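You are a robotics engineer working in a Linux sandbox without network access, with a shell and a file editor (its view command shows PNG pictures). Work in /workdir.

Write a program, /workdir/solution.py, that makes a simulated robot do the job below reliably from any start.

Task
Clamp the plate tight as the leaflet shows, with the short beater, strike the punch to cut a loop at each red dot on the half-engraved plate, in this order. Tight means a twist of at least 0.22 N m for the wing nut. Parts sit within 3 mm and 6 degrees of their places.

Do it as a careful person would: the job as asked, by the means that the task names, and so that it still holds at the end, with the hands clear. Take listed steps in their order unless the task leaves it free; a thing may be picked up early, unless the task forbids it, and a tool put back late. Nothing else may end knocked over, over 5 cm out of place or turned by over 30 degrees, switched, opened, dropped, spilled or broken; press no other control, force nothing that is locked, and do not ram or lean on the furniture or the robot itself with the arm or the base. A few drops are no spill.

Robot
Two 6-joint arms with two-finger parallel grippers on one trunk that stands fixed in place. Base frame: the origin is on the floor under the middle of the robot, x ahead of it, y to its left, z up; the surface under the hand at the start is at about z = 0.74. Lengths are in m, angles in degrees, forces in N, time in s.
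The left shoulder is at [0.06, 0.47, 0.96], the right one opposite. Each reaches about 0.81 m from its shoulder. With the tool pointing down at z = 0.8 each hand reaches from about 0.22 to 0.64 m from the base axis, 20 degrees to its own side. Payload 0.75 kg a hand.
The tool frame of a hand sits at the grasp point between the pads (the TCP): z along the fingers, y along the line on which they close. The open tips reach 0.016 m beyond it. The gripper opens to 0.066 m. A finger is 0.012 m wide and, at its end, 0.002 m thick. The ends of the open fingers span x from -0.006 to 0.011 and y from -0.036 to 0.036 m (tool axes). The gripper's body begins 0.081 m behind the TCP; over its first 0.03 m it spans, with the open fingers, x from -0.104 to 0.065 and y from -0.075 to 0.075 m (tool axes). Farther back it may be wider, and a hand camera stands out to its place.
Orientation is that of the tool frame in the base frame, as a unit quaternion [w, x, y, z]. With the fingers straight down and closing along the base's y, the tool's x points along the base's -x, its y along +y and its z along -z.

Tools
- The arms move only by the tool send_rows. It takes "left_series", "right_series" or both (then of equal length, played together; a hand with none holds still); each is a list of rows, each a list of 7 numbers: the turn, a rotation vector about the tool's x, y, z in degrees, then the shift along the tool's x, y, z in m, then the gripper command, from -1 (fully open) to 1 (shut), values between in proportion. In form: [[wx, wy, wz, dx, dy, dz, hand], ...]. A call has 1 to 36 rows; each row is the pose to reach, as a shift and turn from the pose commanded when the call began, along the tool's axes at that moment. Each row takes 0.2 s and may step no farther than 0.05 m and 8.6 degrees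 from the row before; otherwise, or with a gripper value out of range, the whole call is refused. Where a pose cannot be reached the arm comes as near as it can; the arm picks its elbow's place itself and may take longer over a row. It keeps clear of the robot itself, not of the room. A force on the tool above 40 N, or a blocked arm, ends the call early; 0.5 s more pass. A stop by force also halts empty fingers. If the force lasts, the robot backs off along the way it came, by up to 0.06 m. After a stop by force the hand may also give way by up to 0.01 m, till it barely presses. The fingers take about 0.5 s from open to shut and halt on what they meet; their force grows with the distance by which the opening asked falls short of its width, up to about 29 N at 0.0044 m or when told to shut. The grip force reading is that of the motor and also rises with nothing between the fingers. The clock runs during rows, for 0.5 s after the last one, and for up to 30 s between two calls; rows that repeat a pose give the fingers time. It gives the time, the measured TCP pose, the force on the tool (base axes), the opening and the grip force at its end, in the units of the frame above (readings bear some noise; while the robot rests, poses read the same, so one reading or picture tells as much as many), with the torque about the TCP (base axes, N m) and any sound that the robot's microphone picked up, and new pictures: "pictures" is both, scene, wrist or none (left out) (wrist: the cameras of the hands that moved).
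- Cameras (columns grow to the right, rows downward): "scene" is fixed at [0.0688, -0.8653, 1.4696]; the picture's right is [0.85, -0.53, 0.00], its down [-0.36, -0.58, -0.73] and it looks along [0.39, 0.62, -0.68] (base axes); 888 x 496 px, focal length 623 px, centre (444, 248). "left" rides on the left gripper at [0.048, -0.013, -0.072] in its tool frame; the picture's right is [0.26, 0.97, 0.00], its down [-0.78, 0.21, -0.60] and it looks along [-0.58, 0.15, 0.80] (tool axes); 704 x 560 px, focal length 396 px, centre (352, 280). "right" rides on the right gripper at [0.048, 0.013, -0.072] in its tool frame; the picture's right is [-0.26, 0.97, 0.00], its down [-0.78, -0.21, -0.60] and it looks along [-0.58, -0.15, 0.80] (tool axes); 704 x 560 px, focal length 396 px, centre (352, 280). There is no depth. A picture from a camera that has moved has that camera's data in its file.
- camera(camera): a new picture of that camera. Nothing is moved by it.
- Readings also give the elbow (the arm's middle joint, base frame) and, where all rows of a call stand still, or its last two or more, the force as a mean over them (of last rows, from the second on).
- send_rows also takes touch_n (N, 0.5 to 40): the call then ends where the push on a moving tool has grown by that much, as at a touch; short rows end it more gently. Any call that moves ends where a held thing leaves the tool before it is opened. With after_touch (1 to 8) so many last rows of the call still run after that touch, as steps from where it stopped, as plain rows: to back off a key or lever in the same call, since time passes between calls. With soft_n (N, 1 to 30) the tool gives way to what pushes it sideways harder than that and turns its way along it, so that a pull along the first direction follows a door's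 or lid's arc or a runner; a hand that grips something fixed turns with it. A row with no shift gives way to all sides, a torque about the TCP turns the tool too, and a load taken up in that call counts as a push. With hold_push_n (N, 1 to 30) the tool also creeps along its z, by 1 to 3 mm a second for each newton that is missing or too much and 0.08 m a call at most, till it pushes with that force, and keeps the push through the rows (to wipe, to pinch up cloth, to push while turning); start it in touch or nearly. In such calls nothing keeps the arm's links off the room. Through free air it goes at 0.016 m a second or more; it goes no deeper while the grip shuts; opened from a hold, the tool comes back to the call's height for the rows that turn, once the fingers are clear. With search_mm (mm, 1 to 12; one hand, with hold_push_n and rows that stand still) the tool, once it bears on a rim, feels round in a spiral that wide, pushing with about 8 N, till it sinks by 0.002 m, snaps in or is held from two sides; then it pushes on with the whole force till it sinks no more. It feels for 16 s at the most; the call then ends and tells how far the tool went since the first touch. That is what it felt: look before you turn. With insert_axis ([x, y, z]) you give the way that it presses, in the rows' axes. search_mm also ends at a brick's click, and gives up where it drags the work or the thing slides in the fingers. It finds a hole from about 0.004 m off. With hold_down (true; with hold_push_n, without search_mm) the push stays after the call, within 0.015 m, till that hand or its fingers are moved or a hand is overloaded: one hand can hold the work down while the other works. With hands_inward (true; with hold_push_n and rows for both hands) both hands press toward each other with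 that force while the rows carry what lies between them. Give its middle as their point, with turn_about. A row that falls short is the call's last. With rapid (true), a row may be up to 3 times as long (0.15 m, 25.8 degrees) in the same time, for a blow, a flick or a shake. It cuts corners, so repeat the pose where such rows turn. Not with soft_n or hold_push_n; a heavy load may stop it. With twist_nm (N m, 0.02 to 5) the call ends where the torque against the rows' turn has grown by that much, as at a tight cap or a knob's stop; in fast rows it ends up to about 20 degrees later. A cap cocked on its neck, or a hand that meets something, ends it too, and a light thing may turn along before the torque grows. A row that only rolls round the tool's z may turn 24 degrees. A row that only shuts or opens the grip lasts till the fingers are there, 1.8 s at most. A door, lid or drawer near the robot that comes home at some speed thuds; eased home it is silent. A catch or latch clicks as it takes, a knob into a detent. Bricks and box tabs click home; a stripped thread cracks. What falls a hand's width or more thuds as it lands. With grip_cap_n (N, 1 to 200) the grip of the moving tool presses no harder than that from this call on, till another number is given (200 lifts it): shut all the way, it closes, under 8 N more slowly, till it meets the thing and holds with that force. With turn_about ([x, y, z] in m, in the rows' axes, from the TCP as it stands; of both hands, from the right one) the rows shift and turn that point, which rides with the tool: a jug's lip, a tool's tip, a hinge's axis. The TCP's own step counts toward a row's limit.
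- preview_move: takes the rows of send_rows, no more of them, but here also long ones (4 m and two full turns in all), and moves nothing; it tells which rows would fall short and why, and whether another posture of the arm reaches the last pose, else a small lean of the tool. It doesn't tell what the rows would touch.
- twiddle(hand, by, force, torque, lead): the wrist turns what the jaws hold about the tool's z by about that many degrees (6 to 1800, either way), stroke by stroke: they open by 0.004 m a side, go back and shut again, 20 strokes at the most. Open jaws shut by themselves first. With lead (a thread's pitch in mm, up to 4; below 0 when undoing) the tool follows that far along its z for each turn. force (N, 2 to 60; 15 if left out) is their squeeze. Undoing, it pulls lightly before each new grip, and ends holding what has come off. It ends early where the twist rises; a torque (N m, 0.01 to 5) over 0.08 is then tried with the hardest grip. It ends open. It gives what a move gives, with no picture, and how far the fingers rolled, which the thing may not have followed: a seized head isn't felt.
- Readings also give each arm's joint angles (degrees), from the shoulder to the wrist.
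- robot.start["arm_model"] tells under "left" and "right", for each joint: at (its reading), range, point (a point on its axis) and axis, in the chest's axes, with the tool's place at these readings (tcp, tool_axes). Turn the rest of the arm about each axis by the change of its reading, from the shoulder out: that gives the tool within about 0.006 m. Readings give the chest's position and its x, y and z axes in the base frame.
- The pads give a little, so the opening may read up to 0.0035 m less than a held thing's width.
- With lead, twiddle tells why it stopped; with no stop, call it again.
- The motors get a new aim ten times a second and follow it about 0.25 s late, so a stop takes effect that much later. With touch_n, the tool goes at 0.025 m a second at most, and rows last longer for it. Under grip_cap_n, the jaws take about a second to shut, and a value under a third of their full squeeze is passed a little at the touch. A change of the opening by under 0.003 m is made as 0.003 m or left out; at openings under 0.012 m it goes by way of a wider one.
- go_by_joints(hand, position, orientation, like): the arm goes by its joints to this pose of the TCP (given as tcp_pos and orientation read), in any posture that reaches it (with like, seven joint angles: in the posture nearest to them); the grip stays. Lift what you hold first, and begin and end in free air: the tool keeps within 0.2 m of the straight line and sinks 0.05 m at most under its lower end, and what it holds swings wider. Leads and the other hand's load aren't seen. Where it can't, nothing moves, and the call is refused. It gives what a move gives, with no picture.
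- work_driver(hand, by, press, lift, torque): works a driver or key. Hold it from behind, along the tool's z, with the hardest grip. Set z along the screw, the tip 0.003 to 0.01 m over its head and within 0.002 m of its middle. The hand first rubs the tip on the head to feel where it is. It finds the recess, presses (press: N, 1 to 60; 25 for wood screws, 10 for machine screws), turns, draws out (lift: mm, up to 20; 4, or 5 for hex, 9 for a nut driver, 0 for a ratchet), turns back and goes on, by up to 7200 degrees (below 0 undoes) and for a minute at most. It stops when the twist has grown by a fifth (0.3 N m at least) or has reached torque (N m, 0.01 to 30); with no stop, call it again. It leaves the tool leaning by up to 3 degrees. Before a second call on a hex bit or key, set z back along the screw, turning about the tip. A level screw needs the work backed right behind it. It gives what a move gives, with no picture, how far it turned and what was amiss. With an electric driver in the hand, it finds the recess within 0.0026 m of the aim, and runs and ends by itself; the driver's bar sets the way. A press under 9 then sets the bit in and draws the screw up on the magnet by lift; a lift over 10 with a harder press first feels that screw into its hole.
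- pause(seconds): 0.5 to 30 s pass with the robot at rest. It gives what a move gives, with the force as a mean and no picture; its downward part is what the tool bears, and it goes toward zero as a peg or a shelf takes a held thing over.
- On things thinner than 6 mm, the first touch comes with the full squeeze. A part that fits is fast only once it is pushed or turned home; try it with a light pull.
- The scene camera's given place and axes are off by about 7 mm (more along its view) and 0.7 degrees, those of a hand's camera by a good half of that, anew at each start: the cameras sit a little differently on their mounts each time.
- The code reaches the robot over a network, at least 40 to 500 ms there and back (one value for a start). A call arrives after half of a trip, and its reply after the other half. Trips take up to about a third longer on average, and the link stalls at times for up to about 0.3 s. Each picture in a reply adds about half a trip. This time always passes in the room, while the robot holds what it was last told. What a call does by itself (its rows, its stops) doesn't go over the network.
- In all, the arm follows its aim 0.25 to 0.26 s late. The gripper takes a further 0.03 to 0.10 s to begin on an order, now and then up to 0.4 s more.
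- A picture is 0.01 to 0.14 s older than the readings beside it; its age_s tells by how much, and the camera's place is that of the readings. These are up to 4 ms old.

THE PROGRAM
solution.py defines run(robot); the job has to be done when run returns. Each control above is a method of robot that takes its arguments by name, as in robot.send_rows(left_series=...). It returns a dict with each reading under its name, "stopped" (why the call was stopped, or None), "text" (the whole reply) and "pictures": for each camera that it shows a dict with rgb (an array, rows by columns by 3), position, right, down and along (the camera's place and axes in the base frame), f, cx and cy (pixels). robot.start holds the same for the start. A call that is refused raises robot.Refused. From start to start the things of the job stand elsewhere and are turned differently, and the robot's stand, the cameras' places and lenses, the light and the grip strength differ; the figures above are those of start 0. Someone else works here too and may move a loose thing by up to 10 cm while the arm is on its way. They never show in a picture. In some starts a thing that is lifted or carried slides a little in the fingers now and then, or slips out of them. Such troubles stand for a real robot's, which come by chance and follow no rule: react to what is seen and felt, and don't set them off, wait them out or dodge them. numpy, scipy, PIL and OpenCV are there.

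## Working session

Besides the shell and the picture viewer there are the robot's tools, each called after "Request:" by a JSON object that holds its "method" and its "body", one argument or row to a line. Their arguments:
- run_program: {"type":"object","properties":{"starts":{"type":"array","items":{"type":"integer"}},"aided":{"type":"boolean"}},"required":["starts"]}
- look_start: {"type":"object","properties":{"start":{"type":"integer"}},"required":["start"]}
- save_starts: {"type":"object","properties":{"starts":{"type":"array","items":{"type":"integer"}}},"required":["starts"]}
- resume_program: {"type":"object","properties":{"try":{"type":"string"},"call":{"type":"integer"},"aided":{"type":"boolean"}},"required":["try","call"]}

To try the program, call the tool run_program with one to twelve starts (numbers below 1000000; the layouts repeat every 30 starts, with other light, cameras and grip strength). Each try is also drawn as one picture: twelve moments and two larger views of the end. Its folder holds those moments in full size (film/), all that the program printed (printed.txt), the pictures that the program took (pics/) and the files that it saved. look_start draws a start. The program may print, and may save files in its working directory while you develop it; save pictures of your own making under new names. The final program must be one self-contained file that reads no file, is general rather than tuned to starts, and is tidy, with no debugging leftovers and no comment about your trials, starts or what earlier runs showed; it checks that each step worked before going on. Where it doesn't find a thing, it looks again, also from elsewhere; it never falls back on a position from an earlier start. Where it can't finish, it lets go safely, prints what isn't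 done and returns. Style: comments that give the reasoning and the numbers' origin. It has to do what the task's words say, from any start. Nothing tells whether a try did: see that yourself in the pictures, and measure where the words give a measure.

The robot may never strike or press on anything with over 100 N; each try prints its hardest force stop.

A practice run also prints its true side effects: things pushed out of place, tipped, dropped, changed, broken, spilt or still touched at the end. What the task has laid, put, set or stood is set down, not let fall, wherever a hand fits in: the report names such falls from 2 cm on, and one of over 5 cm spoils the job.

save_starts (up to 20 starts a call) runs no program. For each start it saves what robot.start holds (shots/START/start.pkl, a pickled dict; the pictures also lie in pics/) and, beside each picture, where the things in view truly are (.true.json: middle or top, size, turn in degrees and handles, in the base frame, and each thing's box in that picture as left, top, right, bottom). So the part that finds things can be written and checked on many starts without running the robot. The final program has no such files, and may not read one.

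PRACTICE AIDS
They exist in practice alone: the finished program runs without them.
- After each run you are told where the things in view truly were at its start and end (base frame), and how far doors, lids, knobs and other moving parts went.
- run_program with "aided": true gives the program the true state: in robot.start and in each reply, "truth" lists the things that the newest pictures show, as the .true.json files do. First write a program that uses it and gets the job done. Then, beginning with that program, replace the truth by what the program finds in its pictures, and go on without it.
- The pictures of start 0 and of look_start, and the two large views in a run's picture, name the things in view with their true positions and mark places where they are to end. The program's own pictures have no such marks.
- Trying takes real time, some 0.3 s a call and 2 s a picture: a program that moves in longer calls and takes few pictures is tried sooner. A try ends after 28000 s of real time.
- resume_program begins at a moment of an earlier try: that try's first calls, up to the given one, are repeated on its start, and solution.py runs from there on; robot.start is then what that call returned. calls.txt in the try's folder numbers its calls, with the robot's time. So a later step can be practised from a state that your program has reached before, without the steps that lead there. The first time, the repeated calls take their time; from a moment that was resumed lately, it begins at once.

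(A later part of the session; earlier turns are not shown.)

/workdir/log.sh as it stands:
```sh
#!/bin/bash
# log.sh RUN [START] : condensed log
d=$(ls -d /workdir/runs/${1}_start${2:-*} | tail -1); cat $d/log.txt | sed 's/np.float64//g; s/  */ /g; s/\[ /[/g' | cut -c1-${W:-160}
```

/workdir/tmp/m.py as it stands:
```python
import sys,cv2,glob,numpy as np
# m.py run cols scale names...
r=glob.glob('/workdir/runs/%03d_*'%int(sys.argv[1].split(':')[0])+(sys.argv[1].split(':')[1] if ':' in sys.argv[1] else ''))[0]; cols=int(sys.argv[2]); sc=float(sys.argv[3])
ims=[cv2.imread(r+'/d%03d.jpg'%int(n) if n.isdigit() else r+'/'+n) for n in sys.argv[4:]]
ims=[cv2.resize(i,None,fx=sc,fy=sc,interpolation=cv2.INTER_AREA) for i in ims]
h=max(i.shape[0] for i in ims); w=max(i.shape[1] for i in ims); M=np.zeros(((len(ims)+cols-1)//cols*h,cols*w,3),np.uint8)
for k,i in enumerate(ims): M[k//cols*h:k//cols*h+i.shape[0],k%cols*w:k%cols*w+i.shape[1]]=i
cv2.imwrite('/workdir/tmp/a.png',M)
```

```bash
cd /workdir && python3 tmp/m.py 83:174 3 0.8 31 32 33 34 35 36 && cat src/55_search.py
```

```text
# ----------------------------------------------------------------------------------------------
# Finding things. Views are laid onto one level chart; there a coloured thing shows as its
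# footprint and a metal one as the circle of its top. Each likely spot is then put to the test
# by fitting the thing's shape to the views.
# ----------------------------------------------------------------------------------------------

def worktop(block):
    """Corners of the table up to the leaflet's back; the block is screwed down on its middle line."""
    return pos(block)[:2] + np.array([[-0.22, -0.615], [0.38, 0.615]])


def resting(shape, T=np.eye(4)):
    """The turn T, with the shape's middle over the origin and its lowest point at height zero."""
    T = shift(-apply(T, shape.middle[None])[0]) @ T
    return shift(0, 0, -apply(T, shape.corners)[:, 2].min()) @ T


class Look:
    """How a sort of thing is recognised.

    `colour`: its redness and yellowness over the table's, and their spread (none for bare metal);
    `period`: the turn after which it looks the same; `rests`: the ways it lies on a level top.
    """

    def __init__(self, name, count, shape, colour, period, *rests):
        self.name, self.count, self.shape, self.colour, self.period = name, count, shape, colour, period
        self.rests = [resting(shape, T) for T in rests or [np.eye(4)]]

    def likeness(self, F, table):
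        """How well features agree with its colour. Where red or green is burnt out, redness or
        yellowness may be higher than they read."""
        off = (F - table)[..., 1:] - self.colour[:2]
        burnt = F @ np.array([[1, 1], [2 / 3, -1 / 3], [1 / 3, 1 / 3]]) > np.log(258)
        off = np.where(burnt & (off < 0), off * [0.2, 0.7], off)
        return np.exp(-0.5 * (off ** 2).sum(-1) / self.colour[2] ** 2)


LOOKS = [
    Look("stand", 1, STAND, (0.15, 0.26, 0.06), 0),
    Look("ring", 1, RING, (0.41, 0.36, 0.08), 0),
    Look("plate", 1, PLATE, None, 360),
    Look("beater", 1, BEATER, (0.26, 0.05, 0.09), 360),
    Look("strap", 3, STRAP, (-0.41, -0.43, 0.16), 180),
    Look("nut", 3, NUT, (0.18, 0.55, 0.16), 360, turn(0, 110), np.eye(4)),
    Look("anvil", 1, ANVIL, None, 0),
    Look("post", 3, POST, None, 0),
]
FALLEN = [
    Look("post", 1, POST, None, 180, turn(1, 90)),
    Look("strap", 1, STRAP, (-0.41, -0.43, 0.16), 180, turn(0, 90)),
    Look("nut", 1, NUT, (0.18, 0.55, 0.16), 360, turn(0, 99)),     # on its hub alone
    Look("punch", 1, PUNCH, (-0.65, -0.08, 0.2), 360, turn(1, 87.7)),
]


def correlate(values, kernel):
    return cv2.filter2D(values.astype(np.float32), -1, kernel.astype(np.float32), borderType=cv2.BORDER_CONSTANT)


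def under(shape, T, cell):
    """The cells round the origin that lie under a shape."""
    n = int((shape.radius + 12 * MM) / cell)
    x, y = np.mgrid[-n:n + 1, -n:n + 1] * cell
    covered = sum(solid.roof(T, x, y) for solid in shape.solids) > 0
    return covered & (np.hypot(x, y) > shape.hollow[0] * MM) if shape is RING else covered


def footprint(shape, T, cell):
    """A kernel that is positive under a shape and negative in a strip round it, each part summing to one."""
    covered = under(shape, T, cell)
    away = cv2.distanceTransform((~covered).astype(np.uint8), cv2.DIST_L2, 3) * cell
    strip = (away > 4 * MM) & (away < 12 * MM)
    return covered / covered.sum() - 0.7 * strip / strip.sum()


def contour(shape, T, cell):
    """A kernel that answers to `edge_directions` along a shape's footprint."""
    covered = cv2.GaussianBlur(under(shape, T, cell).astype(np.float32), (0, 0), 0.9)
    kernel = (np.gradient(covered, axis=0) + 1j * np.gradient(covered, axis=1)) ** 2
    return kernel / abs(kernel).sum()


def mosaic(chart, views, others, measure):
    """The mean over the views of some measure of their features, with zero where none sees the chart."""
    total, weight = 0, 0.01
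    for view in views:
        F, seen = chart.lay(view, others)
        if seen.any():
            total, weight = total + measure(F, view.arm.table_colour) * seen, weight + seen
    return total / weight + np.zeros(chart.points.shape[:2])


def edge_directions(F, table):
    """Edges as complex numbers of twice their normal's angle, so that either contrast adds up."""
    F = cv2.GaussianBlur(F - table, (0, 0), 0.7) * [1, 2, 1.5]
    g = np.gradient(F, axis=0) + 1j * np.gradient(F, axis=1)
    return (g ** 2).sum(-1) / ((abs(g) ** 2).sum(-1) + 0.035 ** 2)


def likely_spots(views, look, rest, area, level, others):
    """Poses where a thing may lie in one way, the likeliest first."""
    height, margin = apply(rest, look.shape.corners)[:, 2].max(), np.array([[-0.02], [0.02]])
    yaws = np.arange(0, look.period, 10) if look.period and look.shape is not PLATE else [0]
    if look.colour:
        chart = Chart(*area + margin, level + 0.7 * height, 2 * MM)
        like = mosaic(chart, views, others, look.likeness)
        scores = np.array([correlate(like, footprint(look.shape, turn(2, yaw) @ rest, chart.cell)) for yaw in yaws])
    else:
        # A cylinder is seen by the rim of its top, or by its flanks if it lies.
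        chart = Chart(*area + margin, level + (height - 0.5 * MM if len(yaws) == 1 else height / 2), 1.25 * MM)
        edges = mosaic(chart, views, others, edge_directions)
        kernels = [contour(look.shape, turn(2, yaw) @ rest, chart.cell) for yaw in yaws]
        scores = 1.5 * np.array([correlate(edges.real, k.real) + correlate(edges.imag, k.imag) for k in kernels])
    score = scores.max(0) * ((chart.points[..., :2] > area[0]) & (chart.points[..., :2] < area[1])).all(-1)
    while score.max() > 0.12:
        at = np.unravel_index(np.argmax(score), score.shape)
        spot = chart.points[at]
        yield shift(spot[0], spot[1], level) @ turn(2, yaws[scores[:, at[0], at[1]].argmax()]) @ rest, score.max()
        score[np.linalg.norm(chart.points - spot, axis=-1) < min(look.shape.radius, 0.04)] = 0


def clearest(views, shape, T, others, count=3):
    """The few views that show most of a thing."""
    def worth(view):
        points = apply(T, shape.corners[::len(shape.corners) // 24 + 1])
        shown = (view.inside(view.project(points), 4) & ~view.hidden(points, others)).mean()
        return max(shown - 0.3, 0) / np.linalg.norm(pos(view.camera) - points.mean(0))
    worths = np.array([worth(view) for view in views])
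    return [views[k] for k in np.argsort(-worths)[:count] if worths[k] > 0]


def dots_heading(views, T):
    """The turn of a plate about its middle that brings its three dots onto the reddest spots."""
    turns = np.arange(0, 360, 2.0)
    points = apply(T @ turn(2, turns), DOTS).reshape(-1, 3)
    score = np.zeros(len(turns))
    for view in views:
        uv = view.project(points)
        red = cv2.dilate(features(view.image)[..., 1] - view.arm.table_colour[1], np.ones((7, 7)))
        score += (np.clip(sample(red, uv) - 0.35, -0.1, 0.3) * (view.inside(uv) & ~view.hidden(points))).reshape(-1, 3).sum(1)
    return turns[np.argmax(np.convolve(np.r_[score[-1], score, score[0]], np.ones(3), "valid"))], score.max()


def examine(views, look, guess, others, dropped):
    """The best fit of a thing near a guessed pose. If it was dropped, it may lean on something."""
    views = clearest(views, look.shape, guess, others)
    if not views:
        return Fit(guess, 0.0, 0, None)
    spin = 15 if look.period else 0.01
    prior = freedom([8, 8, 1.5], [0.5, 0.5, spin])
    reach = 7 * MM * views[0].f / np.linalg.norm(pos(views[0].camera) - pos(guess))
    reaches = np.round(np.geomspace(reach, 3, 5))
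    middle = apply(guess, look.shape.middle[None])[0]
    if look.name == "plate":
        guess = fit_shape(views, look.shape, guess, prior, reaches, others).pose
        heading_, seen = dots_heading(views, guess)
        guess = guess @ turn(2, heading_)
        if seen < 0.3:
            return Fit(guess, 0.0, 0, None)
    elif look.period == 360:
        # A footprint says little about which way round a thing lies.
        starts = about(middle, turn(2, np.arange(0, 360, 30 if look.name == "nut" else 180))) @ guess
        guess = max((fit_shape(views[:2], look.shape, T, prior, reaches[::2], others) for T in starts),
                    key=lambda fit: fit.match).pose

    def judged(prior):
        # Far from the block the views disagree by a millimetre or two, so each is judged on its own.
        fit, near = fit_shape(views, look.shape, guess, prior, reaches, others), freedom([1.5] * 3, [0.5, 0.5, 2])
        fit.match = np.mean([fit_shape([view], look.shape, fit.pose, near, (5, 3), others).match for view in views])
        return fit

    fit = judged(prior)
    if dropped and len(views) > 1 and fit.match < 0.6:
        leaning = judged(freedom([8, 8, 8], [15, 15, spin]))
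        if leaning.match > fit.match + 0.15:
            return leaning
    return fit


def search(views, look, standing, count, area, base=None, dropped=False):
    """Up to `count` things of one sort that are not among those known to be standing there.

    `base`: shape and pose of the block or the plate, to search on that instead of the table.
    """
    level = TABLE if base is None else base[1][2, 3] + PLATE_FLOOR * MM * (base[0] is PLATE)
    others = [(solid, T) for shape, T in standing for solid in shape.solids
              if apply(T, solid.corners)[:, 2].max() > level + 2 * MM and (base is None or T is not base[1] or shape is BLOCK)]
    found = []
    for rest in look.rests:
        tried = 0
        for guess, score in likely_spots(views, look, rest, area, level, others):
            middle = apply(guess, look.shape.middle[None])[0]
            core = np.array([middle, [*middle[:2], level + 6 * MM]])
            if (any(solid.depth(apply(inv(T), core)).min() < 4 * MM for solid, T in others)
                    or base and np.linalg.norm((middle - pos(base[1]))[:2]) > base[0].radius):
                continue
            found.append(examine(views, look, guess, others, dropped))
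            found[-1].rank = found[-1].match + 0.4 * score
            tried += 1
            if tried >= count + (8 if look.name == "post" else 2):
                break
    best = []
    for fit in sorted(found, key=lambda fit: -fit.rank):
        middle = pos(fit.pose @ shift(look.shape.middle))
        if fit.match > 0.3 and all(np.linalg.norm(middle - pos(f.pose @ shift(look.shape.middle))) > 0.016 for f in best):
            best.append(fit)
    return best[:count]


def table_colour(views, block):
    """The table's features as one camera shows them; most of what is round the block is table."""
    chart = Chart(*worktop(block), TABLE, 0.01)
    beside = np.linalg.norm(chart.points - pos(block), axis=-1) > BLOCK.radius + 0.02
    return np.median(np.concatenate([F[seen & beside] for F, seen in map(chart.lay, views)]), 0)


def spot_leaflet(views, block):
    """The leaflet, which leans on a stand behind the block, by its white lower edge."""
    chart = Chart(pos(block)[:2] + (0.1, -0.42), pos(block)[:2] + (0.38, 0.42), TABLE + 4 * MM, 2 * MM)
    white = mosaic(chart, views, [(solid, block) for solid in BLOCK.solids],
                   lambda F, table: np.clip((F - table)[..., 0] / 0.45, 0, 1) * (abs((F - table)[..., 1] + 0.03) < 0.1) - 0.5)
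    cells = np.stack(np.broadcast_arrays(*np.mgrid[-125:126, -125:126], 0), -1) * 2.0
    yaws, scores = np.arange(-24, 24.1, 1.5), []
    for yaw in yaws:
        x, y = np.moveaxis(cells @ turn(2, yaw)[:3, :3], -1, 0)[:2]
        kernel = (abs(x) < 20) * (abs(y) < 240) * np.where((x > 0) & (abs(y) < 210), 1, -1)
        scores.append(correlate(white, kernel / abs(kernel).sum()))
    k = np.argmax(np.max(scores, (1, 2)))
    return shift(*chart.peak(scores[k])[:2], TABLE) @ turn(2, yaws[k]) if scores[k].max() > 0.1 else None
```

View /workdir/tmp/a.png

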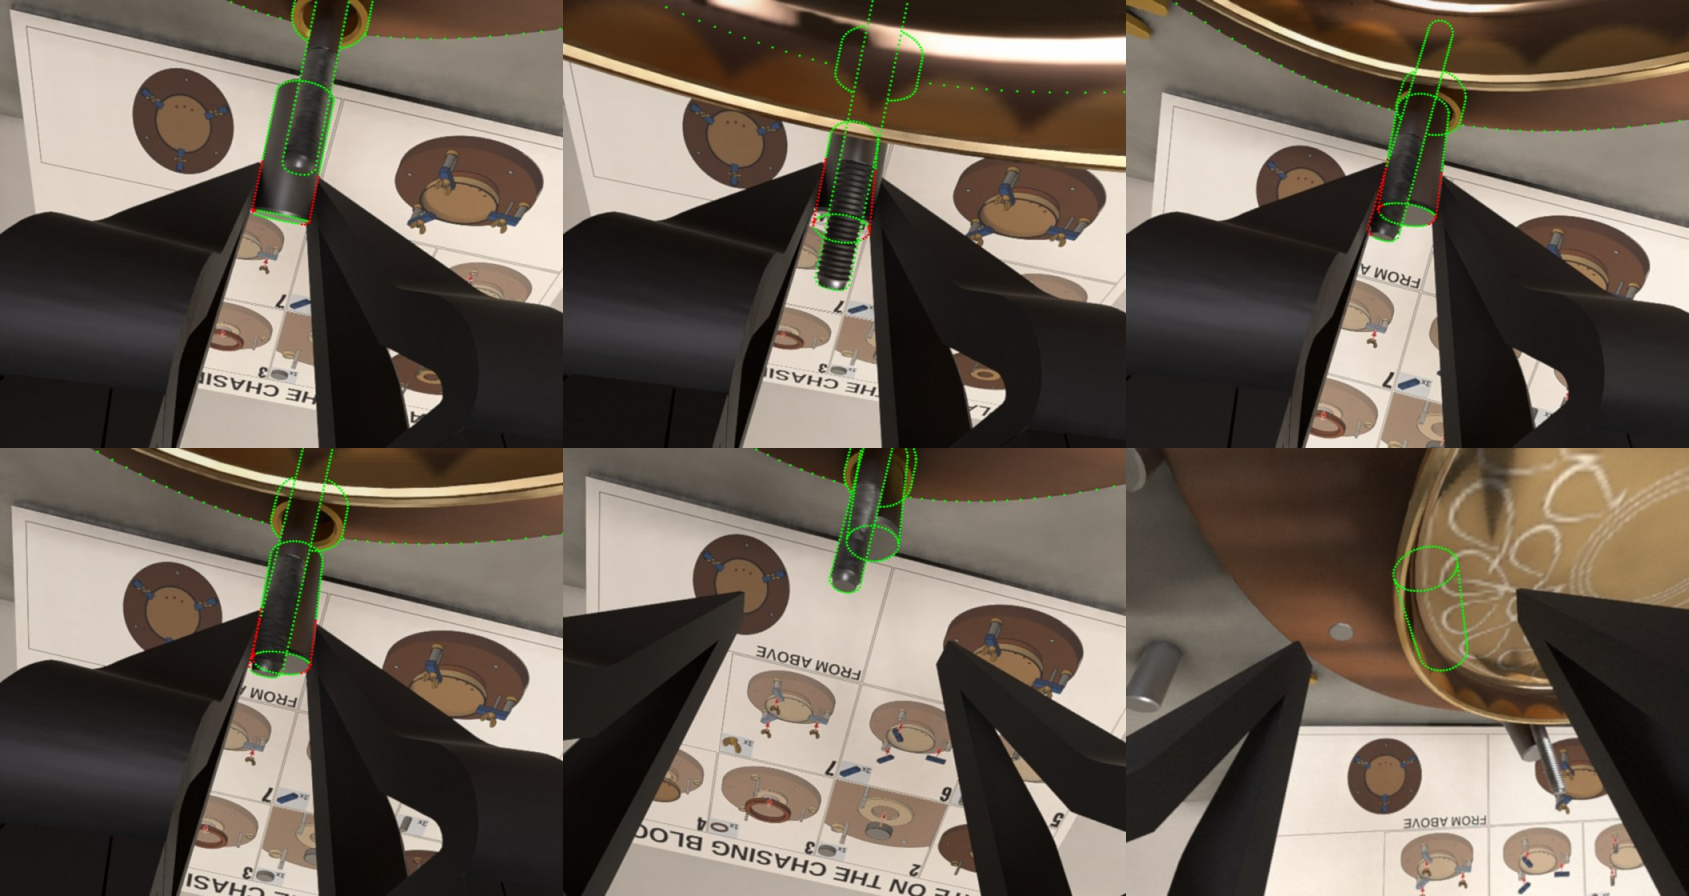

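```bash
cd /workdir && W=190 ./log.sh 083 174 | awk -F'[][ ]' '$2>=259 && $2<=297' ; sed -n 262,297p runs/083_start174/calls.txt | cut -c1-170
```

```text
[259 578s] width 0.0168
[260 580s] lifted post 7.522 7.213 [2.29 0.1 ] [6.9 -4.3 -5.9]
[266 598s] line_up 2 0.689 0.8742
[266 598s] align post m0.82/102 m0.72/123 [-0.17 0.08 -0.59] [27.86 0.28 29.29] #31
[275 615s] line_up 7 7.553 1.373
[275 615s] align post m0.55/75 m0.41/68 [-0.17 0.08 -0.59] [8.7 1.12 40.78] #32
[280 623s] line_up 3 0.5335 0.84
[280 623s] align post m0.70/89 m0.82/114 [0.36 -0.19 0.39] [20.05 0.04 37.68] #33
[289 638s] line_up 7 11.22 1.552
[289 638s] align post m0.69/93 m0.77/125 [0.2 -0.44 -0.05] [20.32 -0.16 37.11] #34
[290 639s] descend 0 0.986 0.9163 2.037 -3.737
[291 640s] press 9.524 6.7 [4.4 -4.8 1. ] [1.81 0.73]
[292 644s] press 3.199 6.7 [-7.1 8.5 0.4] [-1.58 1.31]
[293 645s] press 1.091 2.8 [9.2 -10.7 -1.8] [-1.14 0.43]
[293 645s] seat 1.091 [9.2 -10.7 -1.8]
[297 652s] inspect post m0.68/37 m0.87/116 [0.79 0.51 1.06 1.05 2.28 0.01] #35
[297 652s] met post [-0.12 0.2 -1.64] 5.452 -9.866
262 591.4 s send_rows
263 592.5 s send_rows
264 594.6 s send_rows
265 596.1 s send_rows
266 597.7 s send_rows
267 598.9 s send_rows
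268 602.6 s send_rows
269 604.5 s send_rows
270 606.5 s send_rows
271 608.0 s send_rows
272 609.5 s send_rows
273 611.3 s send_rows
274 613.1 s send_rows
275 614.6 s send_rows
276 615.8 s send_rows
277 618.2 s send_rows
278 619.7 s send_rows
279 621.4 s send_rows
280 622.9 s send_rows
281 624.0 s send_rows
282 625.8 s send_rows
283 627.3 s send_rows
284 629.4 s send_rows
285 631.1 s send_rows
286 632.6 s send_rows
287 634.5 s send_rows
288 636.1 s send_rows
289 637.6 s send_rows
290 639.0 s send_rows
291 640.4 s send_rows
292 643.5 s send_rows
293 645.4 s send_rows
294 646.5 s send_rows
295 648.5 s send_rows
296 650.6 s send_rows
297 652.0 s send_rows
```

```bash
cd /workdir && W=170 ./log.sh 083 164 | grep -v "line_up\|descend\|anchor" | grep -v "align\|press\|seat\|width\|lifted" | head -120
```

```text
[47 122s] find stand 0 [(0.93)]
[47 122s] find ring 0 [(0.97)]
[47 122s] find plate 0 [(0.91)]
[47 122s] find beater 0 [(0.91)]
[47 122s] find strap 0 [(0.98), (0.99), (0.93)]
[47 122s] find nut 0 [(0.96), (0.94), (0.78)]
[47 122s] find anvil 0 [(0.93)]
[47 122s] find post 0 [(0.84), (0.72), (0.61)]
[47 122s] STATE cal at call 47
[47 122s] fetch strap False right 5.335 [0.75 -0.33 0.74] [0.36 -0.16 0.74]
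[50 162s] take strap m0.01/173 [-1.2 -1.7 -0. ] #1
[50 162s] TROUBLE the strap is not where it was
[57 177s] find strap 0 [(0.85)] [804.53 -398.9 740.13] [0. -0. 1.]
[57 177s] fetch strap False right 9.016 [0.8 -0.4 0.74] [0.38 -0.2 0.74]
[59 188s] take strap m0.98/162 [-1.5 -1.5 3.8] #2
[64 196s] at [0.14 -0.57 0.2 ] [1.74 0.51 1.05] 4.5256615
[65 198s] TROUBLE the strap is not in the hand
[68 203s] dropped strap [0.8 -0.4 0.74] [-36. -203.2 -24.4] y-2.0 t0 [-75.5 -282.5 -24.4] y88.0 t0 [316.2 -394.1 -24.4] y142.0 t0 #3
[73 215s] find strap 0 [(0.94)] [829.09 -408.52 741.63] [0. -0. 1.]
[73 215s] STATE fetched at call 73
[73 215s] plan anvil left True 1.698 1.698 0 38 38
[76 245s] take anvil m0.88/211 [-1. -0.5 1. ] #4
[81 254s] at [0.24 -0.32 -0.09] [1.24 0.77 -0. ] 5.761981
[84 261s] TEXT stopped in row 4 (left hand): the held thing left the tool; the commanded pose is now the measured one
[84 261s] TROUBLE stopped in row 4 (left hand): the held thing left the tool; the commanded pose is now the measured one
[86 263s] dropped anvil [0.44 0.49 0.82] [-88.5 535.5 -21.4] y-76.0 t0 #5
[93 280s] find anvil 0 [(0.91)] [427.89 523.52 738.5 ] [0. 0. 1.]
[93 280s] plan anvil left True 1.693 1.693 0 38 38
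[95 290s] take anvil m0.91/211 [-1.7 -0.8 2.2] #6
[99 297s] at [-0.35 -0.55 0.06] [1.91 -1.31 0.82] 5.8015585
[128 350s] inspect anvil m0.88/134 m0.96/202 [0.3 0.17 0.26 0.37 0.3 0.01] #11
[128 350s] met anvil [0.15 0.08 0.11] 0.144 -30
[128 350s] STATE p0 at call 128
[128 350s] plan ring left True 0.9413 0.9413 0 20 20
[130 356s] take ring m0.99/260 [-1.1 -0.6 1. ] #12
[135 366s] at [0.68 -0.37 -0.9 ] [-1.09 1.01 0.95] 6.1601996
[137 371s] TROUBLE stopped in row 5 (left hand): the held thing left the tool; the commanded pose is now the measured one
[139 374s] dropped ring [0.64 0.23 0.77] [120.3 238.7 -21.4] y169.0 t0 #13
[146 388s] find ring 0 [(1.0)] [634.15 224.3 739.88] [-0. 0. 1.]
[146 388s] plan ring left True 0.9318 0.9318 0 19 20
[148 394s] take ring m1.00/260 [-0.3 -0.5 0.2] #14
[152 403s] at [0. 0.15 0.04] [-1.33 -0.65 -2.72] 5.975187
[158 412s] at [0.56 -0.44 -0.49] [-0.26 0.74 0.55] 5.975187
[175 442s] inspect ring m0.87/84 m0.92/143 [0.26 0.46 0.45 0.31 0.26 0.01] #17
[175 442s] met ring [-0.36 0.51 -0.2 ] 0.2222 105
[175 442s] STATE p1 at call 175
[175 442s] plan plate left True 0.1757 0.1757 0 12 12
[177 450s] take plate m0.83/358 [-0.6 -0.7 -0.2] #18
[182 461s] at [-0.07 0.08 0.43] [-0.79 1.45 -2.13] 12.11071
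[203 506s] inspect plate m0.91/158 m0.90/114 [0.52 0.41 0.76 0.42 0.54 0.48] #22
[203 506s] met plate [1.55 0.11 0.32] 0.7347 1.161
[203 506s] STATE p2 at call 203
[203 506s] plan post right True 5.98 5.98 0 56 56
[206 523s] take post m0.94/140 [1. -1.1 3.8] #23
[212 533s] at [0.27 -0.09 -0.56] [1.16 -0.23 -0.24] 33.90962
[246 611s] TROUBLE the post does not go into its place
[252 630s] held post m0.90/99 #27
[257 639s] down -0.1711
[264 656s] find post 0 [(0.74)] [464.86 -499.79 740.2 ] [0. 0. 1.]
[264 656s] plan post right True 5.988 5.988 0 56 56
[266 668s] take post m0.95/136 [0.7 -0.3 3.8] #28
[272 679s] at [-0.06 0.36 0.15] [-0.73 -0.58 0.76] 33.5896
[274 683s] TEXT stopped in row 5 (right hand): the held thing left the tool; the commanded pose is now the measured one
[274 683s] TROUBLE stopped in row 5 (right hand): the held thing left the tool; the commanded pose is now the measured one
[277 688s] dropped post [0.46 -0.5 0.77] [-167.2 -9. -10.4] y130.0 t0 [-47.3 -488.3 -10.4] y-64.0 t0 [126.1 -222.2 -10.4] y-89.0 t0 #29
[283 703s] find post 0 [(0.74)] [461.9 -499.58 740.18] [0. 0. 1.]
[283 703s] plan post right True 5.99 5.99 0 56 56
[285 716s] take post m0.95/128 [0.4 0.4 4.1] #30
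[289 722s] at [-0.51 -0.46 0.06] [1.66 -1.9 0.71] 33.93668
[315 778s] inspect post m0.87/30 m0.79/48 [0.79 0.51 0.82 0.88 1.6 0.01] #35
[315 778s] met post [0.01 0.09 0.33] 0.3512 12.5
[315 778s] STATE p3 at call 315
[315 778s] plan post left True 1.072 1.072 0 10 10
[318 797s] take post m0.94/95 [-0.5 -0.6 0.2] #36
[325 809s] at [0.44 0. 0.19] [-0.48 1.51 0.62] 8.566976
[327 812s] TROUBLE the post is not in the hand
[329 815s] dropped post [0.34 -0.02 0.77] [-183.4 15.9 -21.4] y-149.0 t90 [131.7 2.8 19.6] y-150.0 t0 [126.1 -222.2 -10.4] y-89.0 t0 #37
[337 838s] find post 0 [(0.64)] [337.34 -15. 748.81] [-1. -0. 0.]
[337 838s] fetch post False left 1.094 [0.34 -0.02 0.75] [0.35 0.08 0.75]
[340 860s] take post m0.79/128 [1.3 1.7 1.7] #38
[343 865s] at [-0.44 -0.28 0.03] [1.64 -0.38 -0. ] 4.6602488
[349 878s] down 1.544
[356 894s] find post 0 [(0.47)] [358.68 82.08 748.77] [-1. -0. -0.]
[360 910s] find post 1 [(0.55)] [358.87 85.97 749.19] [-1. 0. 0.]
[360 910s] plan post left True 4.009 4.009 0 49 40
[362 926s] take post m0.72/113 [-0.5 -1.4 0.5] #39
[362 926s] plan post left True 3.982 3.982 0 49 40
[364 933s] take post m0.69/111 [-0.2 -0.1 -0.4] #40
[370 943s] at [0.12 -0.07 -0.19] [0.9 -1.82 0.51] 1.0411739
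[391 986s] inspect post m0.88/43 m0.97/93 [0.71 0.7 1.69 1.09 1.12 0.01] #44
[393 993s] inspect post m0.96/45 m0.88/109 [0.61 0.54 0.39 0.87 0.93 0.01] #45
[393 993s] met post [-0.24 0.27 0.23] 0.6577 -37.5
[393 993s] STATE p4 at call 393
[393 993s] plan post right True 0.5096 0.5096 0 19 20
[396 1009s] take post m0.80/110 [1.4 -0.9 1.9] #46
[402 1019s] at [0.47 0.47 -0.37] [-0.49 -0.89 -0.96] 18.439531
[427 1067s] inspect post m0.86/77 m0.82/138 [0.33 0.67 0.62 0.78 0.53 0.01] #50
[427 1067s] met post [-0.05 -0.01 0.11] 0.1909 -145
[427 1067s] STATE p5 at call 427
[427 1067s] plan strap right True 3.635 3.635 0 47 48
[429 1079s] take strap m0.98/130 [2.7 -4.9 -1. ] #51
[433 1086s] at [-0.08 0.11 -0.04] [1.68 -0.73 -0.42] 2.601087
[459 1137s] inspect strap m0.84/70 m0.69/49 [0.71 0.34 0.55 1.67 0.94 0.42] #55
[459 1137s] met strap [0.25 0.62 -0.1 ] 0.6332 -0.4182
[459 1137s] STATE p6 at call 459
[459 1137s] plan strap right False 1.513 4.738 75 29 30
[461 1152s] take strap m0.99/168 [-0.9 -3.2 -0. ] #56
[467 1163s] at [-0.58 -0.17 -0.11] [1.11 -0.79 0.18] 2.4996996
[472 1171s] at [-0.76 -0.04 -0.37] [0.67 -1.12 0.35] 2.4996996
[477 1189s] held strap m0.98/129 #57
[480 1195s] down -1.615
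[483 1200s] plan strap left True 0.7243 0.7243 0 10 10
[486 1214s] take strap m0.98/151 [-1.5 0.4 -0.4] #58
[489 1220s] at [-0.51 -0.51 0.18] [0.81 -0.42 0.39] 0.7354021
[519 1278s] inspect strap m1.00/95 m0.93/121 [0.33 0.48 0.93 1.42 0.73 0.24] #63
[519 1278s] met strap [-0.04 -0.7 -0.21] 0.9328 -179.5
[519 1278s] STATE p7 at call 519
[524 1305s] find strap 0 [(0.95)] [828.89 -408.37 741.94] [0. -0. 1.]
[528 1327s] find strap 0 [(0.92)] [829.75 -408.3 740.81] [0. -0. 1.]
[532 1348s] find strap 0 [(0.95)] [828.96 -408.25 741.58] [0. -0. 1.]
```

```bash
cd /workdir && python3 tmp/m.py 83:164 3 0.8 1 2 3 && cat tmp/rv.py && W=190 ./log.sh 083 165 | grep -v "line_up\|descend\|anchor" | grep -v "align\|press\|seat\|width\|lifted" | awk -F'[][ ]' '$2>=250' | head -70
```

```text
from sol import *
import glob,json,sys,os
def run_dir(r): 
    r=str(r); return glob.glob('/workdir/runs/%03d_start'%int(r.split(':')[0])+(r.split(':')[1] if ':' in r else '*'))[0]
def state(r,name): return load_state(None,run_dir(r)+'/state_%s.pkl'%name)
def pics(r): return sorted(f[:-5] for f in glob.glob(run_dir(r)+'/pics/*.json') if 'scene' not in f and 'true' not in f)
def pic_view(shop,f,opening=.066):
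    j=json.load(open(f+'.json')); side=f.split('_')[-1]; a=shop.arms[side]
    C=shift(j['position']); C[:3,:3]=Rotation.from_matrix(np.array([j[k] for k in('right','down','along')]).T).as_matrix()
    a.motors=ik(side,C@inv(a.nominal_mount)); a.opening=opening; j['rgb']=cv2.imread(f+'.png')[:,:,::-1]
    return View(a,j)
[252 525s] inspect post m0.89/55 m0.83/63 [0.7 0.3 0.53 0.59 1.42 0.01] #28
[252 525s] met post [0.4 -0.34 -0.1 ] 1.265 -12.5
[252 525s] STATE p3 at call 252
[252 525s] plan post right False 1.441 3.992 47 38 38
[255 563s] take post m0.84/109 [-1.3 0.1 -1. ] #29
[258 567s] at [0.28 -0.23 -0.01] [0.95 0.2 0.5 ] 15.666246
[261 573s] TEXT stopped in row 5 (right hand): the held thing left the tool; the commanded pose is now the measured one
[261 573s] TROUBLE stopped in row 5 (right hand): the held thing left the tool; the commanded pose is now the measured one
[264 576s] dropped post [0.56 -0.31 0.85] [133.4 4.3 19.9] y66.0 t0 [79.3 -297.1 -21.1] y-32.0 t90 [118.5 -323.8 -10.1] y-157.0 t0 #30
[270 588s] find post 0 [(1.0)] [588.9 -461.41 748.92] [-1. -0. -0.]
[270 588s] fetch post False right 4.882 [0.59 -0.46 0.75] [0.44 -0.45 0.75]
[272 599s] take post m0.60/50 [2.7 -1.3 0.1] #31
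[275 606s] at [-0.02 -2.37 0.11] [7.07 0.36 24.99] -28.238594
[278 611s] at [0.07 -2.82 0.03] [8.55 0.6 28.63] -28.238594
[284 620s] at [-0.17 -2.41 0.21] [7.45 0.14 24.89] -28.238594
[284 620s] TROUBLE the fingers do not get round the post
[291 632s] find post 0 [(0.67)] [779.24 -527.76 749.13] [-1. 0. 0.]
[291 632s] plan post right False 4.645 7.188 26 49 40
[293 653s] take post m0.03/103 [-1.3 0.6 -0.1] #32
[293 653s] TROUBLE the post is not where it was
[300 667s] find post 0 [(0.37)] [649.64 -584.4 738.88] [-0.97 -0.02 -0.24]
[304 678s] find post 1 [(0.57)] [595.36 -467.21 747.57] [-1. 0. -0.]
[304 678s] fetch post False right 4.525 [0.6 -0.47 0.75] [0.44 -0.41 0.75]
[306 689s] take post m0.78/41 [-4. 4.7 -0.1] #33
[310 696s] at [-0.15 -3.2 0.08] [9.15 0.14 29.92] -28.483152
[314 702s] at [-0.03 -2.63 -0.16] [8.24 0.79 28.07] -28.483152
[317 707s] at [-0.13 -2.52 0.33] [7.65 0.02 26.17] -28.483152
[317 707s] TROUBLE the fingers do not get round the post
[324 719s] find post 0 [(0.75)] [783.02 -530.73 749.17] [-1. 0. 0.]
[324 719s] plan post right False 4.59 7.138 62 49 40
[326 754s] take post m0.06/104 [-2.4 -0.6 -0.1] #34
[326 754s] TROUBLE the post is not where it was
[333 766s] find post 0 [(0.37)] [585.62 -577.37 749.02] [-1. -0. 0.]
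[337 777s] find post 1 [(0.52)] [594.59 -464.54 749.21] [-1. 0. -0.]
[337 777s] fetch post False right 4.151 [0.59 -0.46 0.75] [0.49 -0.41 0.75]
[339 787s] take post m0.76/41 [-3.7 3.4 -0. ] #35
[344 795s] at [0.06 -2.87 0.15] [9.24 0.63 25.62] -27.504326
[347 800s] at [-0. -3.19 0.17] [9.9 0.51 30.42] -27.504326
[350 805s] at [0.06 -2.34 0.26] [6.97 0.8 24.26] -27.504326
[350 805s] TROUBLE the fingers do not get round the post
[357 818s] find post 0 [(0.75)] [783.12 -528.81 749.14] [-1. 0. 0.]
[357 818s] plan post right False 5.766 8.315 74 49 40
[359 852s] take post m0.12/86 [4.7 -2.6 0.8] #36
[359 852s] TROUBLE the post is not where it was
[366 865s] find post 0 [(0.36)] [644.8 -582.44 742.05] [-0.97 -0.03 -0.25]
[370 876s] find post 1 [(0.52)] [595.27 -466.76 748.05] [-1. 0. -0.]
[370 876s] fetch post False right 4.28 [0.6 -0.47 0.75] [0.49 -0.39 0.75]
[372 888s] take post m0.57/28 [-0.7 2.1 -0. ] #37
[376 899s] at [-0.15 -1.52 0.07] [4.04 -0.61 15.3 ] -19.37759
[380 905s] at [-0.25 -1.61 0.2 ] [4.96 -0.24 14.99] -19.37759
[383 909s] at [-0.19 -2.31 0.27] [7.81 -0.3 19.85] -19.37759
[383 909s] TROUBLE the fingers do not get round the post
[390 921s] find post 0 [(0.65)] [631.93 -326.36 748.87] [-1. -0. 0.]
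[390 921s] fetch post False right 1.322 [0.63 -0.33 0.75] [0.55 -0.34 0.75]
[392 934s] take post m0.21/24 [2.8 -0.3 0.1] #38
[392 934s] TROUBLE the post is not where it was
[399 947s] find post 0 [(1.0)] [590.96 -457.5 748.94] [-1. 0. -0.]
[399 947s] fetch post False right 3.815 [0.59 -0.46 0.75] [0.54 -0.36 0.75]
[401 957s] take post m0.68/44 [0.8 -5.1 0.1] #39
[404 964s] at [0.15 -2.46 -0.04] [7.32 0.22 25.27] -31.687141
[407 970s] at [0.13 -2.97 -0.03] [9.19 0.31 30.22] -31.687141
[410 975s] at [0.06 -3.29 -0.04] [9.96 0.32 30.72] -31.687141
[410 975s] TROUBLE the fingers do not get round the post
[417 987s] find post 0 [(0.67)] [779.26 -529.36 749.15] [-1. 0. 0.]
[417 987s] plan post right False 4.491 7.036 62 49 40
[419 1022s] take post m0.02/102 [-0.7 0.1 -0.1] #40
[419 1022s] TROUBLE the post is not where it was
[426 1035s] find post 0 [(0.31)] [600.11 -578.27 749.04] [-1. -0. 0.]
[430 1046s] find post 1 [(0.42)] [596.05 -464.97 749.22] [-1. -0. 0.]
[434 1058s] find post 2 [(0.46)] [596.23 -465.6 748.72] [-1. -0. -0.]
```

View /workdir/tmp/a.png

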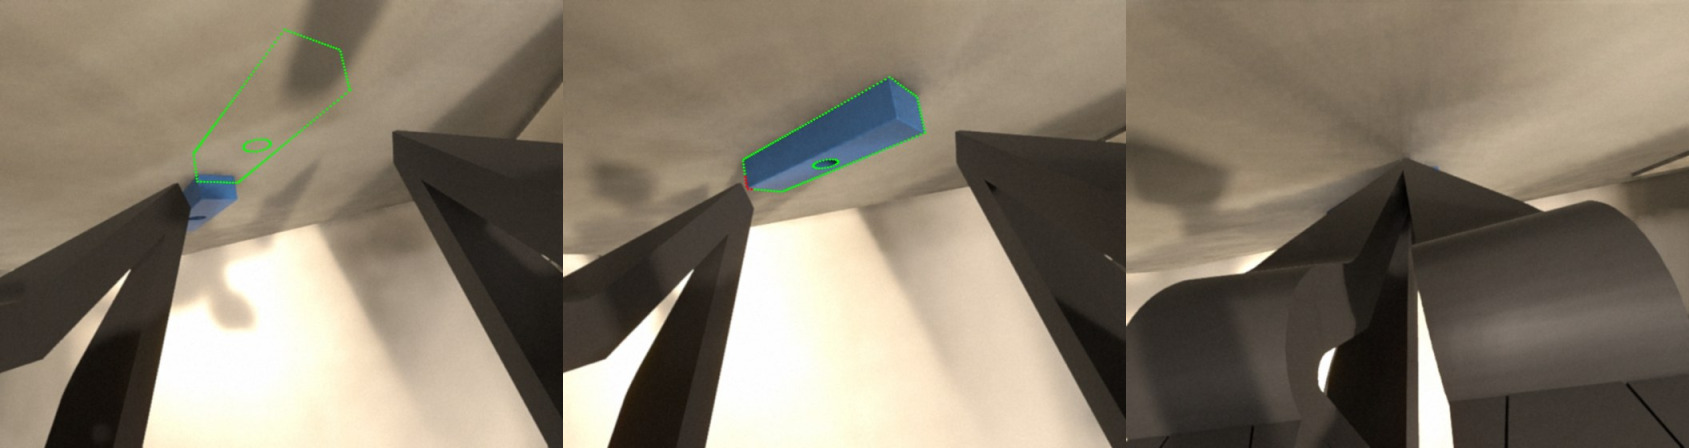

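```bash
cd /workdir && cat src/30_vision.py && ls runs/083_start165/pics | grep png | sed -n 50,75p | tr '\n' ' '
```

```text
# ----------------------------------------------------------------------------------------------
# Fitting shapes to pictures
# ----------------------------------------------------------------------------------------------

def features(colours):
    """Lightness, redness and yellowness as log ratios, so that the light's strength drops out."""
    c = np.log(colours + 10)
    return np.stack([c.mean(-1), c[..., 0] - c[..., 1], c[..., 1] - c[..., 2]], -1)


def sample(image, uv):
    """The image at pixel positions of any array shape."""
    flat = uv.reshape(-1, 2).astype(np.float32)
    rows = np.resize(flat, (len(flat) // 1000 + 1, 1000, 2))
    values = cv2.remap(image, rows[..., 0], rows[..., 1], cv2.INTER_LINEAR, borderMode=cv2.BORDER_REPLICATE)
    return values.reshape(rows.shape[0] * 1000, -1)[:len(flat)].reshape(uv.shape[:-1] + image.shape[2:])


class View:
    """A picture from a hand camera, with the arm's state when it was taken."""

    def __init__(self, arm, picture):
        self.arm, self.motors, self.opening = arm, arm.motors.copy(), arm.opening
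        self.image = cv2.GaussianBlur(picture["rgb"].astype(np.float32), (0, 0), 0.6)
        light = features(self.image)[..., 0]
        self.grain = np.median(abs(light - cv2.GaussianBlur(light, (0, 0), 2))[light > np.median(light)])
        self.f = picture["f"]
        self.centre = np.array([picture["cx"], picture["cy"]]) - 0.5     # pixels count from their middles
        self.locate()

    def locate(self):
        """Takes the camera's place from the arm's latest calibration."""
        self.tool = fk(self.arm.side, self.motors + self.arm.offsets)
        self.camera = self.tool @ self.arm.mount

    def project(self, points):
        v = (points - pos(self.camera)) @ self.camera[:3, :3]
        return v[..., :2] / np.maximum(v[..., 2:], 0.005) * self.f + self.centre

    def inside(self, uv, border=0.0):
        size = np.array(self.image.shape[1::-1])
        return ((uv > border) & (uv < size - 1 - border)).all(-1)

    def on_plane(self, uv, z):
        """Where the rays through these pixels meet the level plane at height z."""
        d = (np.asarray(uv, float) - self.centre) / self.f
        rays = np.concatenate([d, np.ones(d.shape[:-1] + (1,))], -1) @ self.camera[:3, :3].T
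        return pos(self.camera) + rays * ((z - pos(self.camera)[2]) / np.minimum(rays[..., 2:], -1e-3))

    def fingers(self):
        return [(SLIM_FINGER, self.tool @ T) for T in both_fingers(self.opening)]

    def hidden(self, points, others=(), margin=1.5 * MM):
        """Which points lie behind the camera's own fingers or behind other (solid, pose) pairs."""
        hidden = np.zeros(len(points), bool)
        for solid, T in self.fingers() + list(others):
            back = inv(T)
            hidden |= solid.hides(apply(back, pos(self.camera)[None])[0], apply(back, points), margin)
        return hidden

    def runs_across(self, uv, normals):
        """Whether the picture changes along the normals there, and not so much sideways."""
        spots = uv[:, None] + np.array([[-1], [0], [1]]) * normals[:, None]
        changes = [(features(sample(self.image, spots + way[:, None]))
                    - features(sample(self.image, spots - way[:, None]))) ** 2
                   for way in (1.5 * normals, 1.5 * normals[:, ::-1] * [1, -1])]
        return changes[0].sum((1, 2)) > 3 * changes[1].sum((1, 2))

    def find_edges(self, uv, normals, contrasts, reach):
        """Along each normal, the offset in pixels of the best edge within reach, and its strength."""
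        t = np.arange(-reach - 2.5, reach + 2.51, 0.5)
        line = uv[:, None] + t[:, None] * normals[:, None]
        along = (normals[:, ::-1] * [1, -1])[:, None]
        profile = sum(sample(self.image, line + s * along) for s in (-1, 0, 1)) / 3
        F = features(profile)
        step = (F[:, 1:-9] + F[:, 3:-7] - F[:, 7:-3] - F[:, 9:-1]) / 2
        # Where no contrast is known any step counts, less the gentle slope of a shadow round it.
        slope = (F[:, :-10] + F[:, 1:-9] - F[:, 3:-7] - F[:, 2:-8]
                 + F[:, 7:-3] + F[:, 8:-2] - F[:, 9:-1] - F[:, 10:]) / 2
        strength = np.where(contrasts.any(1)[:, None], (step * contrasts[:, None]).sum(-1),
                            np.linalg.norm((step - 0.5 * slope) * [1.5, 1.5, 1], axis=-1))
        t = t[5:-5]
        best = np.argmax(strength * (1 - 0.4 * (t / reach) ** 2), 1)
        k = np.arange(len(best))
        # The logarithm would pull an edge to its dark side, so the plain colours place it.
        window = profile[k[:, None], best[:, None] + np.arange(1, 10)]
        fall = np.einsum("nkc,nc->nk", window[:, :-1] - window[:, 1:], window[:, 0] - window[:, -1])
        fall = np.maximum(fall, 0) ** 2
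        fine = fall @ (np.arange(8) - 3.5) * 0.5 / (fall.sum(1) + 1e-9)
        return t[best] + fine, strength[k, best]


def outline(view, shape, T, spacing=4.0):
    """Points on a shape's edges as a view sees it: in its own frame, with normals and contrasts."""
    eye = apply(inv(T), pos(view.camera)[None])[0]
    found = []
    for solid in shape.outlined:
        uv = view.project(apply(T, solid.corners))
        a = cv2.convexHull(uv.astype(np.float32), returnPoints=False)[:, 0]
        b = np.roll(a, -1)
        length = np.linalg.norm(uv[b] - uv[a], axis=1)
        ends = np.cumsum(length)
        s = np.arange(0, ends[-1], max(spacing, ends[-1] / 150))
        k = np.searchsorted(ends, s, side="right")
        part = (1 - (ends[k] - s) / length[k])[:, None]
        points = solid.corners[a[k]] * (1 - part) + solid.corners[b[k]] * part
        normals = unit((uv[b] - uv[a])[k][:, ::-1] * [1, -1])
        normals *= np.sign(((uv[a[k]] - uv.mean(0)) * normals).sum(1))[:, None]
        keep = np.ones(len(points), bool)
        for other in shape.solids:
            if other is not solid:
                # Outlines of one material merge, so there the solid behind counts too.
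                merge = other.contrast == solid.contrast
                keep &= ~other.hides(eye, eye + (points - eye) * (2 if merge else 0.99), 0.2 * MM)
        found.append((points[keep], normals[keep], solid.contrast))
    for rim in shape.rims:
        if (eye - rim.centre)[2] * rim.facing <= 0:
            continue
        pixels = 2 * np.pi * rim.radius * view.f / np.linalg.norm(eye - rim.centre)
        out = circle(1, 0, n=int(np.clip(pixels / spacing, 12, 200)))
        points = rim.centre + rim.radius * out
        toward = (unit(eye - points) * out).sum(1)
        keep = {"near": toward > 0.03, "far": toward < -0.03, "all": toward > -2}[rim.half]
        for solid in shape.solids:
            if solid.depth(rim.centre) > MM or rim.radius > 0.1:
                keep &= ~solid.hides(eye, eye + (points - eye) * 0.98, 0.2 * MM)
        uv = view.project(apply(T, points))
        normals = unit((np.roll(uv, 1, 0) - np.roll(uv, -1, 0))[:, ::-1] * [1, -1])
        normals *= np.sign(((view.project(apply(T, points + 1e-4 * out)) - uv) * normals).sum(1))[:, None]
        found.append((points[keep], normals[keep], rim.contrast))
    return (np.concatenate([p for p, _, _ in found]), np.concatenate([n for _, n, _ in found]),
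            np.concatenate([np.tile(c or (0, 0, 0), (len(p), 1)) for p, _, c in found]))


class Fit:
    """A fitted pose; `match` is the share of the `count` expected edge points that were found."""

    def __init__(self, pose, match, count, information):
        self.pose, self.match, self.count, self.information = pose, match, count, information


def freedom(shifts, turns, axes=np.eye(4)):
    """How far a fit may stray from its guess (mm, degrees, along some axes), as an information matrix."""
    A = np.kron(np.eye(2), axes[:3, :3])
    return A @ np.diag(np.r_[np.array(shifts) * MM, np.radians(turns)] ** -2.0) @ A.T


def fit_shape(views, shape, guess, prior, reaches=(12, 8, 5, 3, 3), others=(), start=None):
    """Moves a shape from a guessed pose till its outline lies on the edges in the views."""
    T = (guess if start is None else start).copy()
    match, count, H = 0.0, 0, prior
    for reach in reaches:
        pairs, count = [], 0
        for view in views:
            points, normals, contrasts = outline(view, shape, T)
            uv = view.project(apply(T, points))
            seen = view.inside(uv, 4)
            seen[seen] = ~view.hidden(apply(T, points[seen]), others)
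            if seen.sum() >= 4:
                offsets, strength = view.find_edges(uv[seen], normals[seen], contrasts[seen], reach)
                # Bare steel on the grey table gives the faintest edges; grain stays under this.
                edge = strength > np.where(contrasts[seen].any(1), 0.12, np.clip(14 * view.grain, 0.06, 0.12))
                target = uv[seen] + offsets[:, None] * normals[seen]
                edge &= contrasts[seen].any(1) | view.runs_across(target, normals[seen])
                pairs.append((view, points[seen][edge], normals[seen][edge], target[edge]))
                count += seen.sum()
        if not pairs:
            return Fit(T, 0.0, 0, prior)
        for _ in range(4):
            residual, slopes = [], []
            for view, points, normals, target in pairs:
                P = apply(T, points)
                v = (P - pos(view.camera)) @ view.camera[:3, :3]
                g = np.c_[normals, -(normals * v[:, :2]).sum(1) / v[:, 2]] * (view.f / v[:, 2:])
                g = g @ view.camera[:3, :3].T
                residual.append(((view.project(P) - target) * normals).sum(1))
                slopes.append(np.c_[g, np.cross(P - pos(T), g)])
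            residual, slopes = np.concatenate(residual), np.concatenate(slopes)
            # Neighbouring points share their errors, so they count with three times their scatter.
            scatter = max(0.5, reach / 5)
            weight = 1 / (1 + (residual / scatter) ** 2) / (3 * scatter) ** 2
            H = slopes.T * weight @ slopes + prior
            strayed = np.r_[pos(T) - pos(guess), untwist(T @ inv(guess))[3:]]
            step = -np.linalg.solve(H, slopes.T * weight @ residual + prior @ strayed)
            T = about(pos(T), twist(step)) @ T
        match = (abs(residual) < shape.blur).sum() / count
    return Fit(T, match, count, H)


class Chart:
    """A level plane as a grid, onto which views are laid so that searches are in metres."""

    def __init__(self, low, high, z, cell):
        x, y = (np.arange(a, b, cell) for a, b in zip(low, high))
        self.points = np.stack(np.broadcast_arrays(x[:, None], y[None], z), -1)
        self.cell = cell

    def lay(self, view, others=()):
        """The view's features on the grid, and where the grid is in sight."""
        uv = view.project(self.points)
        clear = np.ones(view.image.shape[:2], np.float32)
        for k, (solid, T) in enumerate(view.fingers() + list(others)):
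            corners = apply(T, solid.corners)
            if ((corners - pos(view.camera)) @ view.camera[:3, 2]).min() > 0 or k < 2:
                hull = cv2.convexHull(np.clip(view.project(corners), -3000, 3000).astype(np.int32))
                cv2.fillConvexPoly(clear, hull, 0)
                cv2.polylines(clear, [hull], True, 0, 13 if k < 2 else 5)
        return features(sample(view.image, uv)), (sample(clear, uv) > 0.99) & view.inside(uv, 2)

    def band(self, values, seen, inner, outer):
        """Mean of the values seen between two radii (mm) round each cell, and the share seen."""
        n = int(outer * MM / self.cell) + 1
        r = np.hypot(*np.mgrid[-n:n + 1, -n:n + 1]) * self.cell / MM
        kernel = ((r >= inner) & (r <= outer)).astype(np.float32)
        total, share = (cv2.filter2D(a.astype(np.float32), -1, kernel / kernel.sum(),
                                     borderType=cv2.BORDER_CONSTANT) for a in (values * seen, seen))
        return total / np.maximum(share, 0.05), share

    def peak(self, score):
        return self.points[np.unravel_index(np.argmax(score), score.shape)]
237_right.png 246_right.png 259_left.png 267_left.png 269_left.png 273_left.png 278_left.png 291_left.png 295_right.png 304_right.png 308_right.png 310_right.png 313_right.png 331_right.png 333_right.png 335_right.png 341_right.png 343_right.png 345_right.png 347_right.png 350_right.png 366_right.png 368_right.png 371_right.png 376_right.png 378_right.png 
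```

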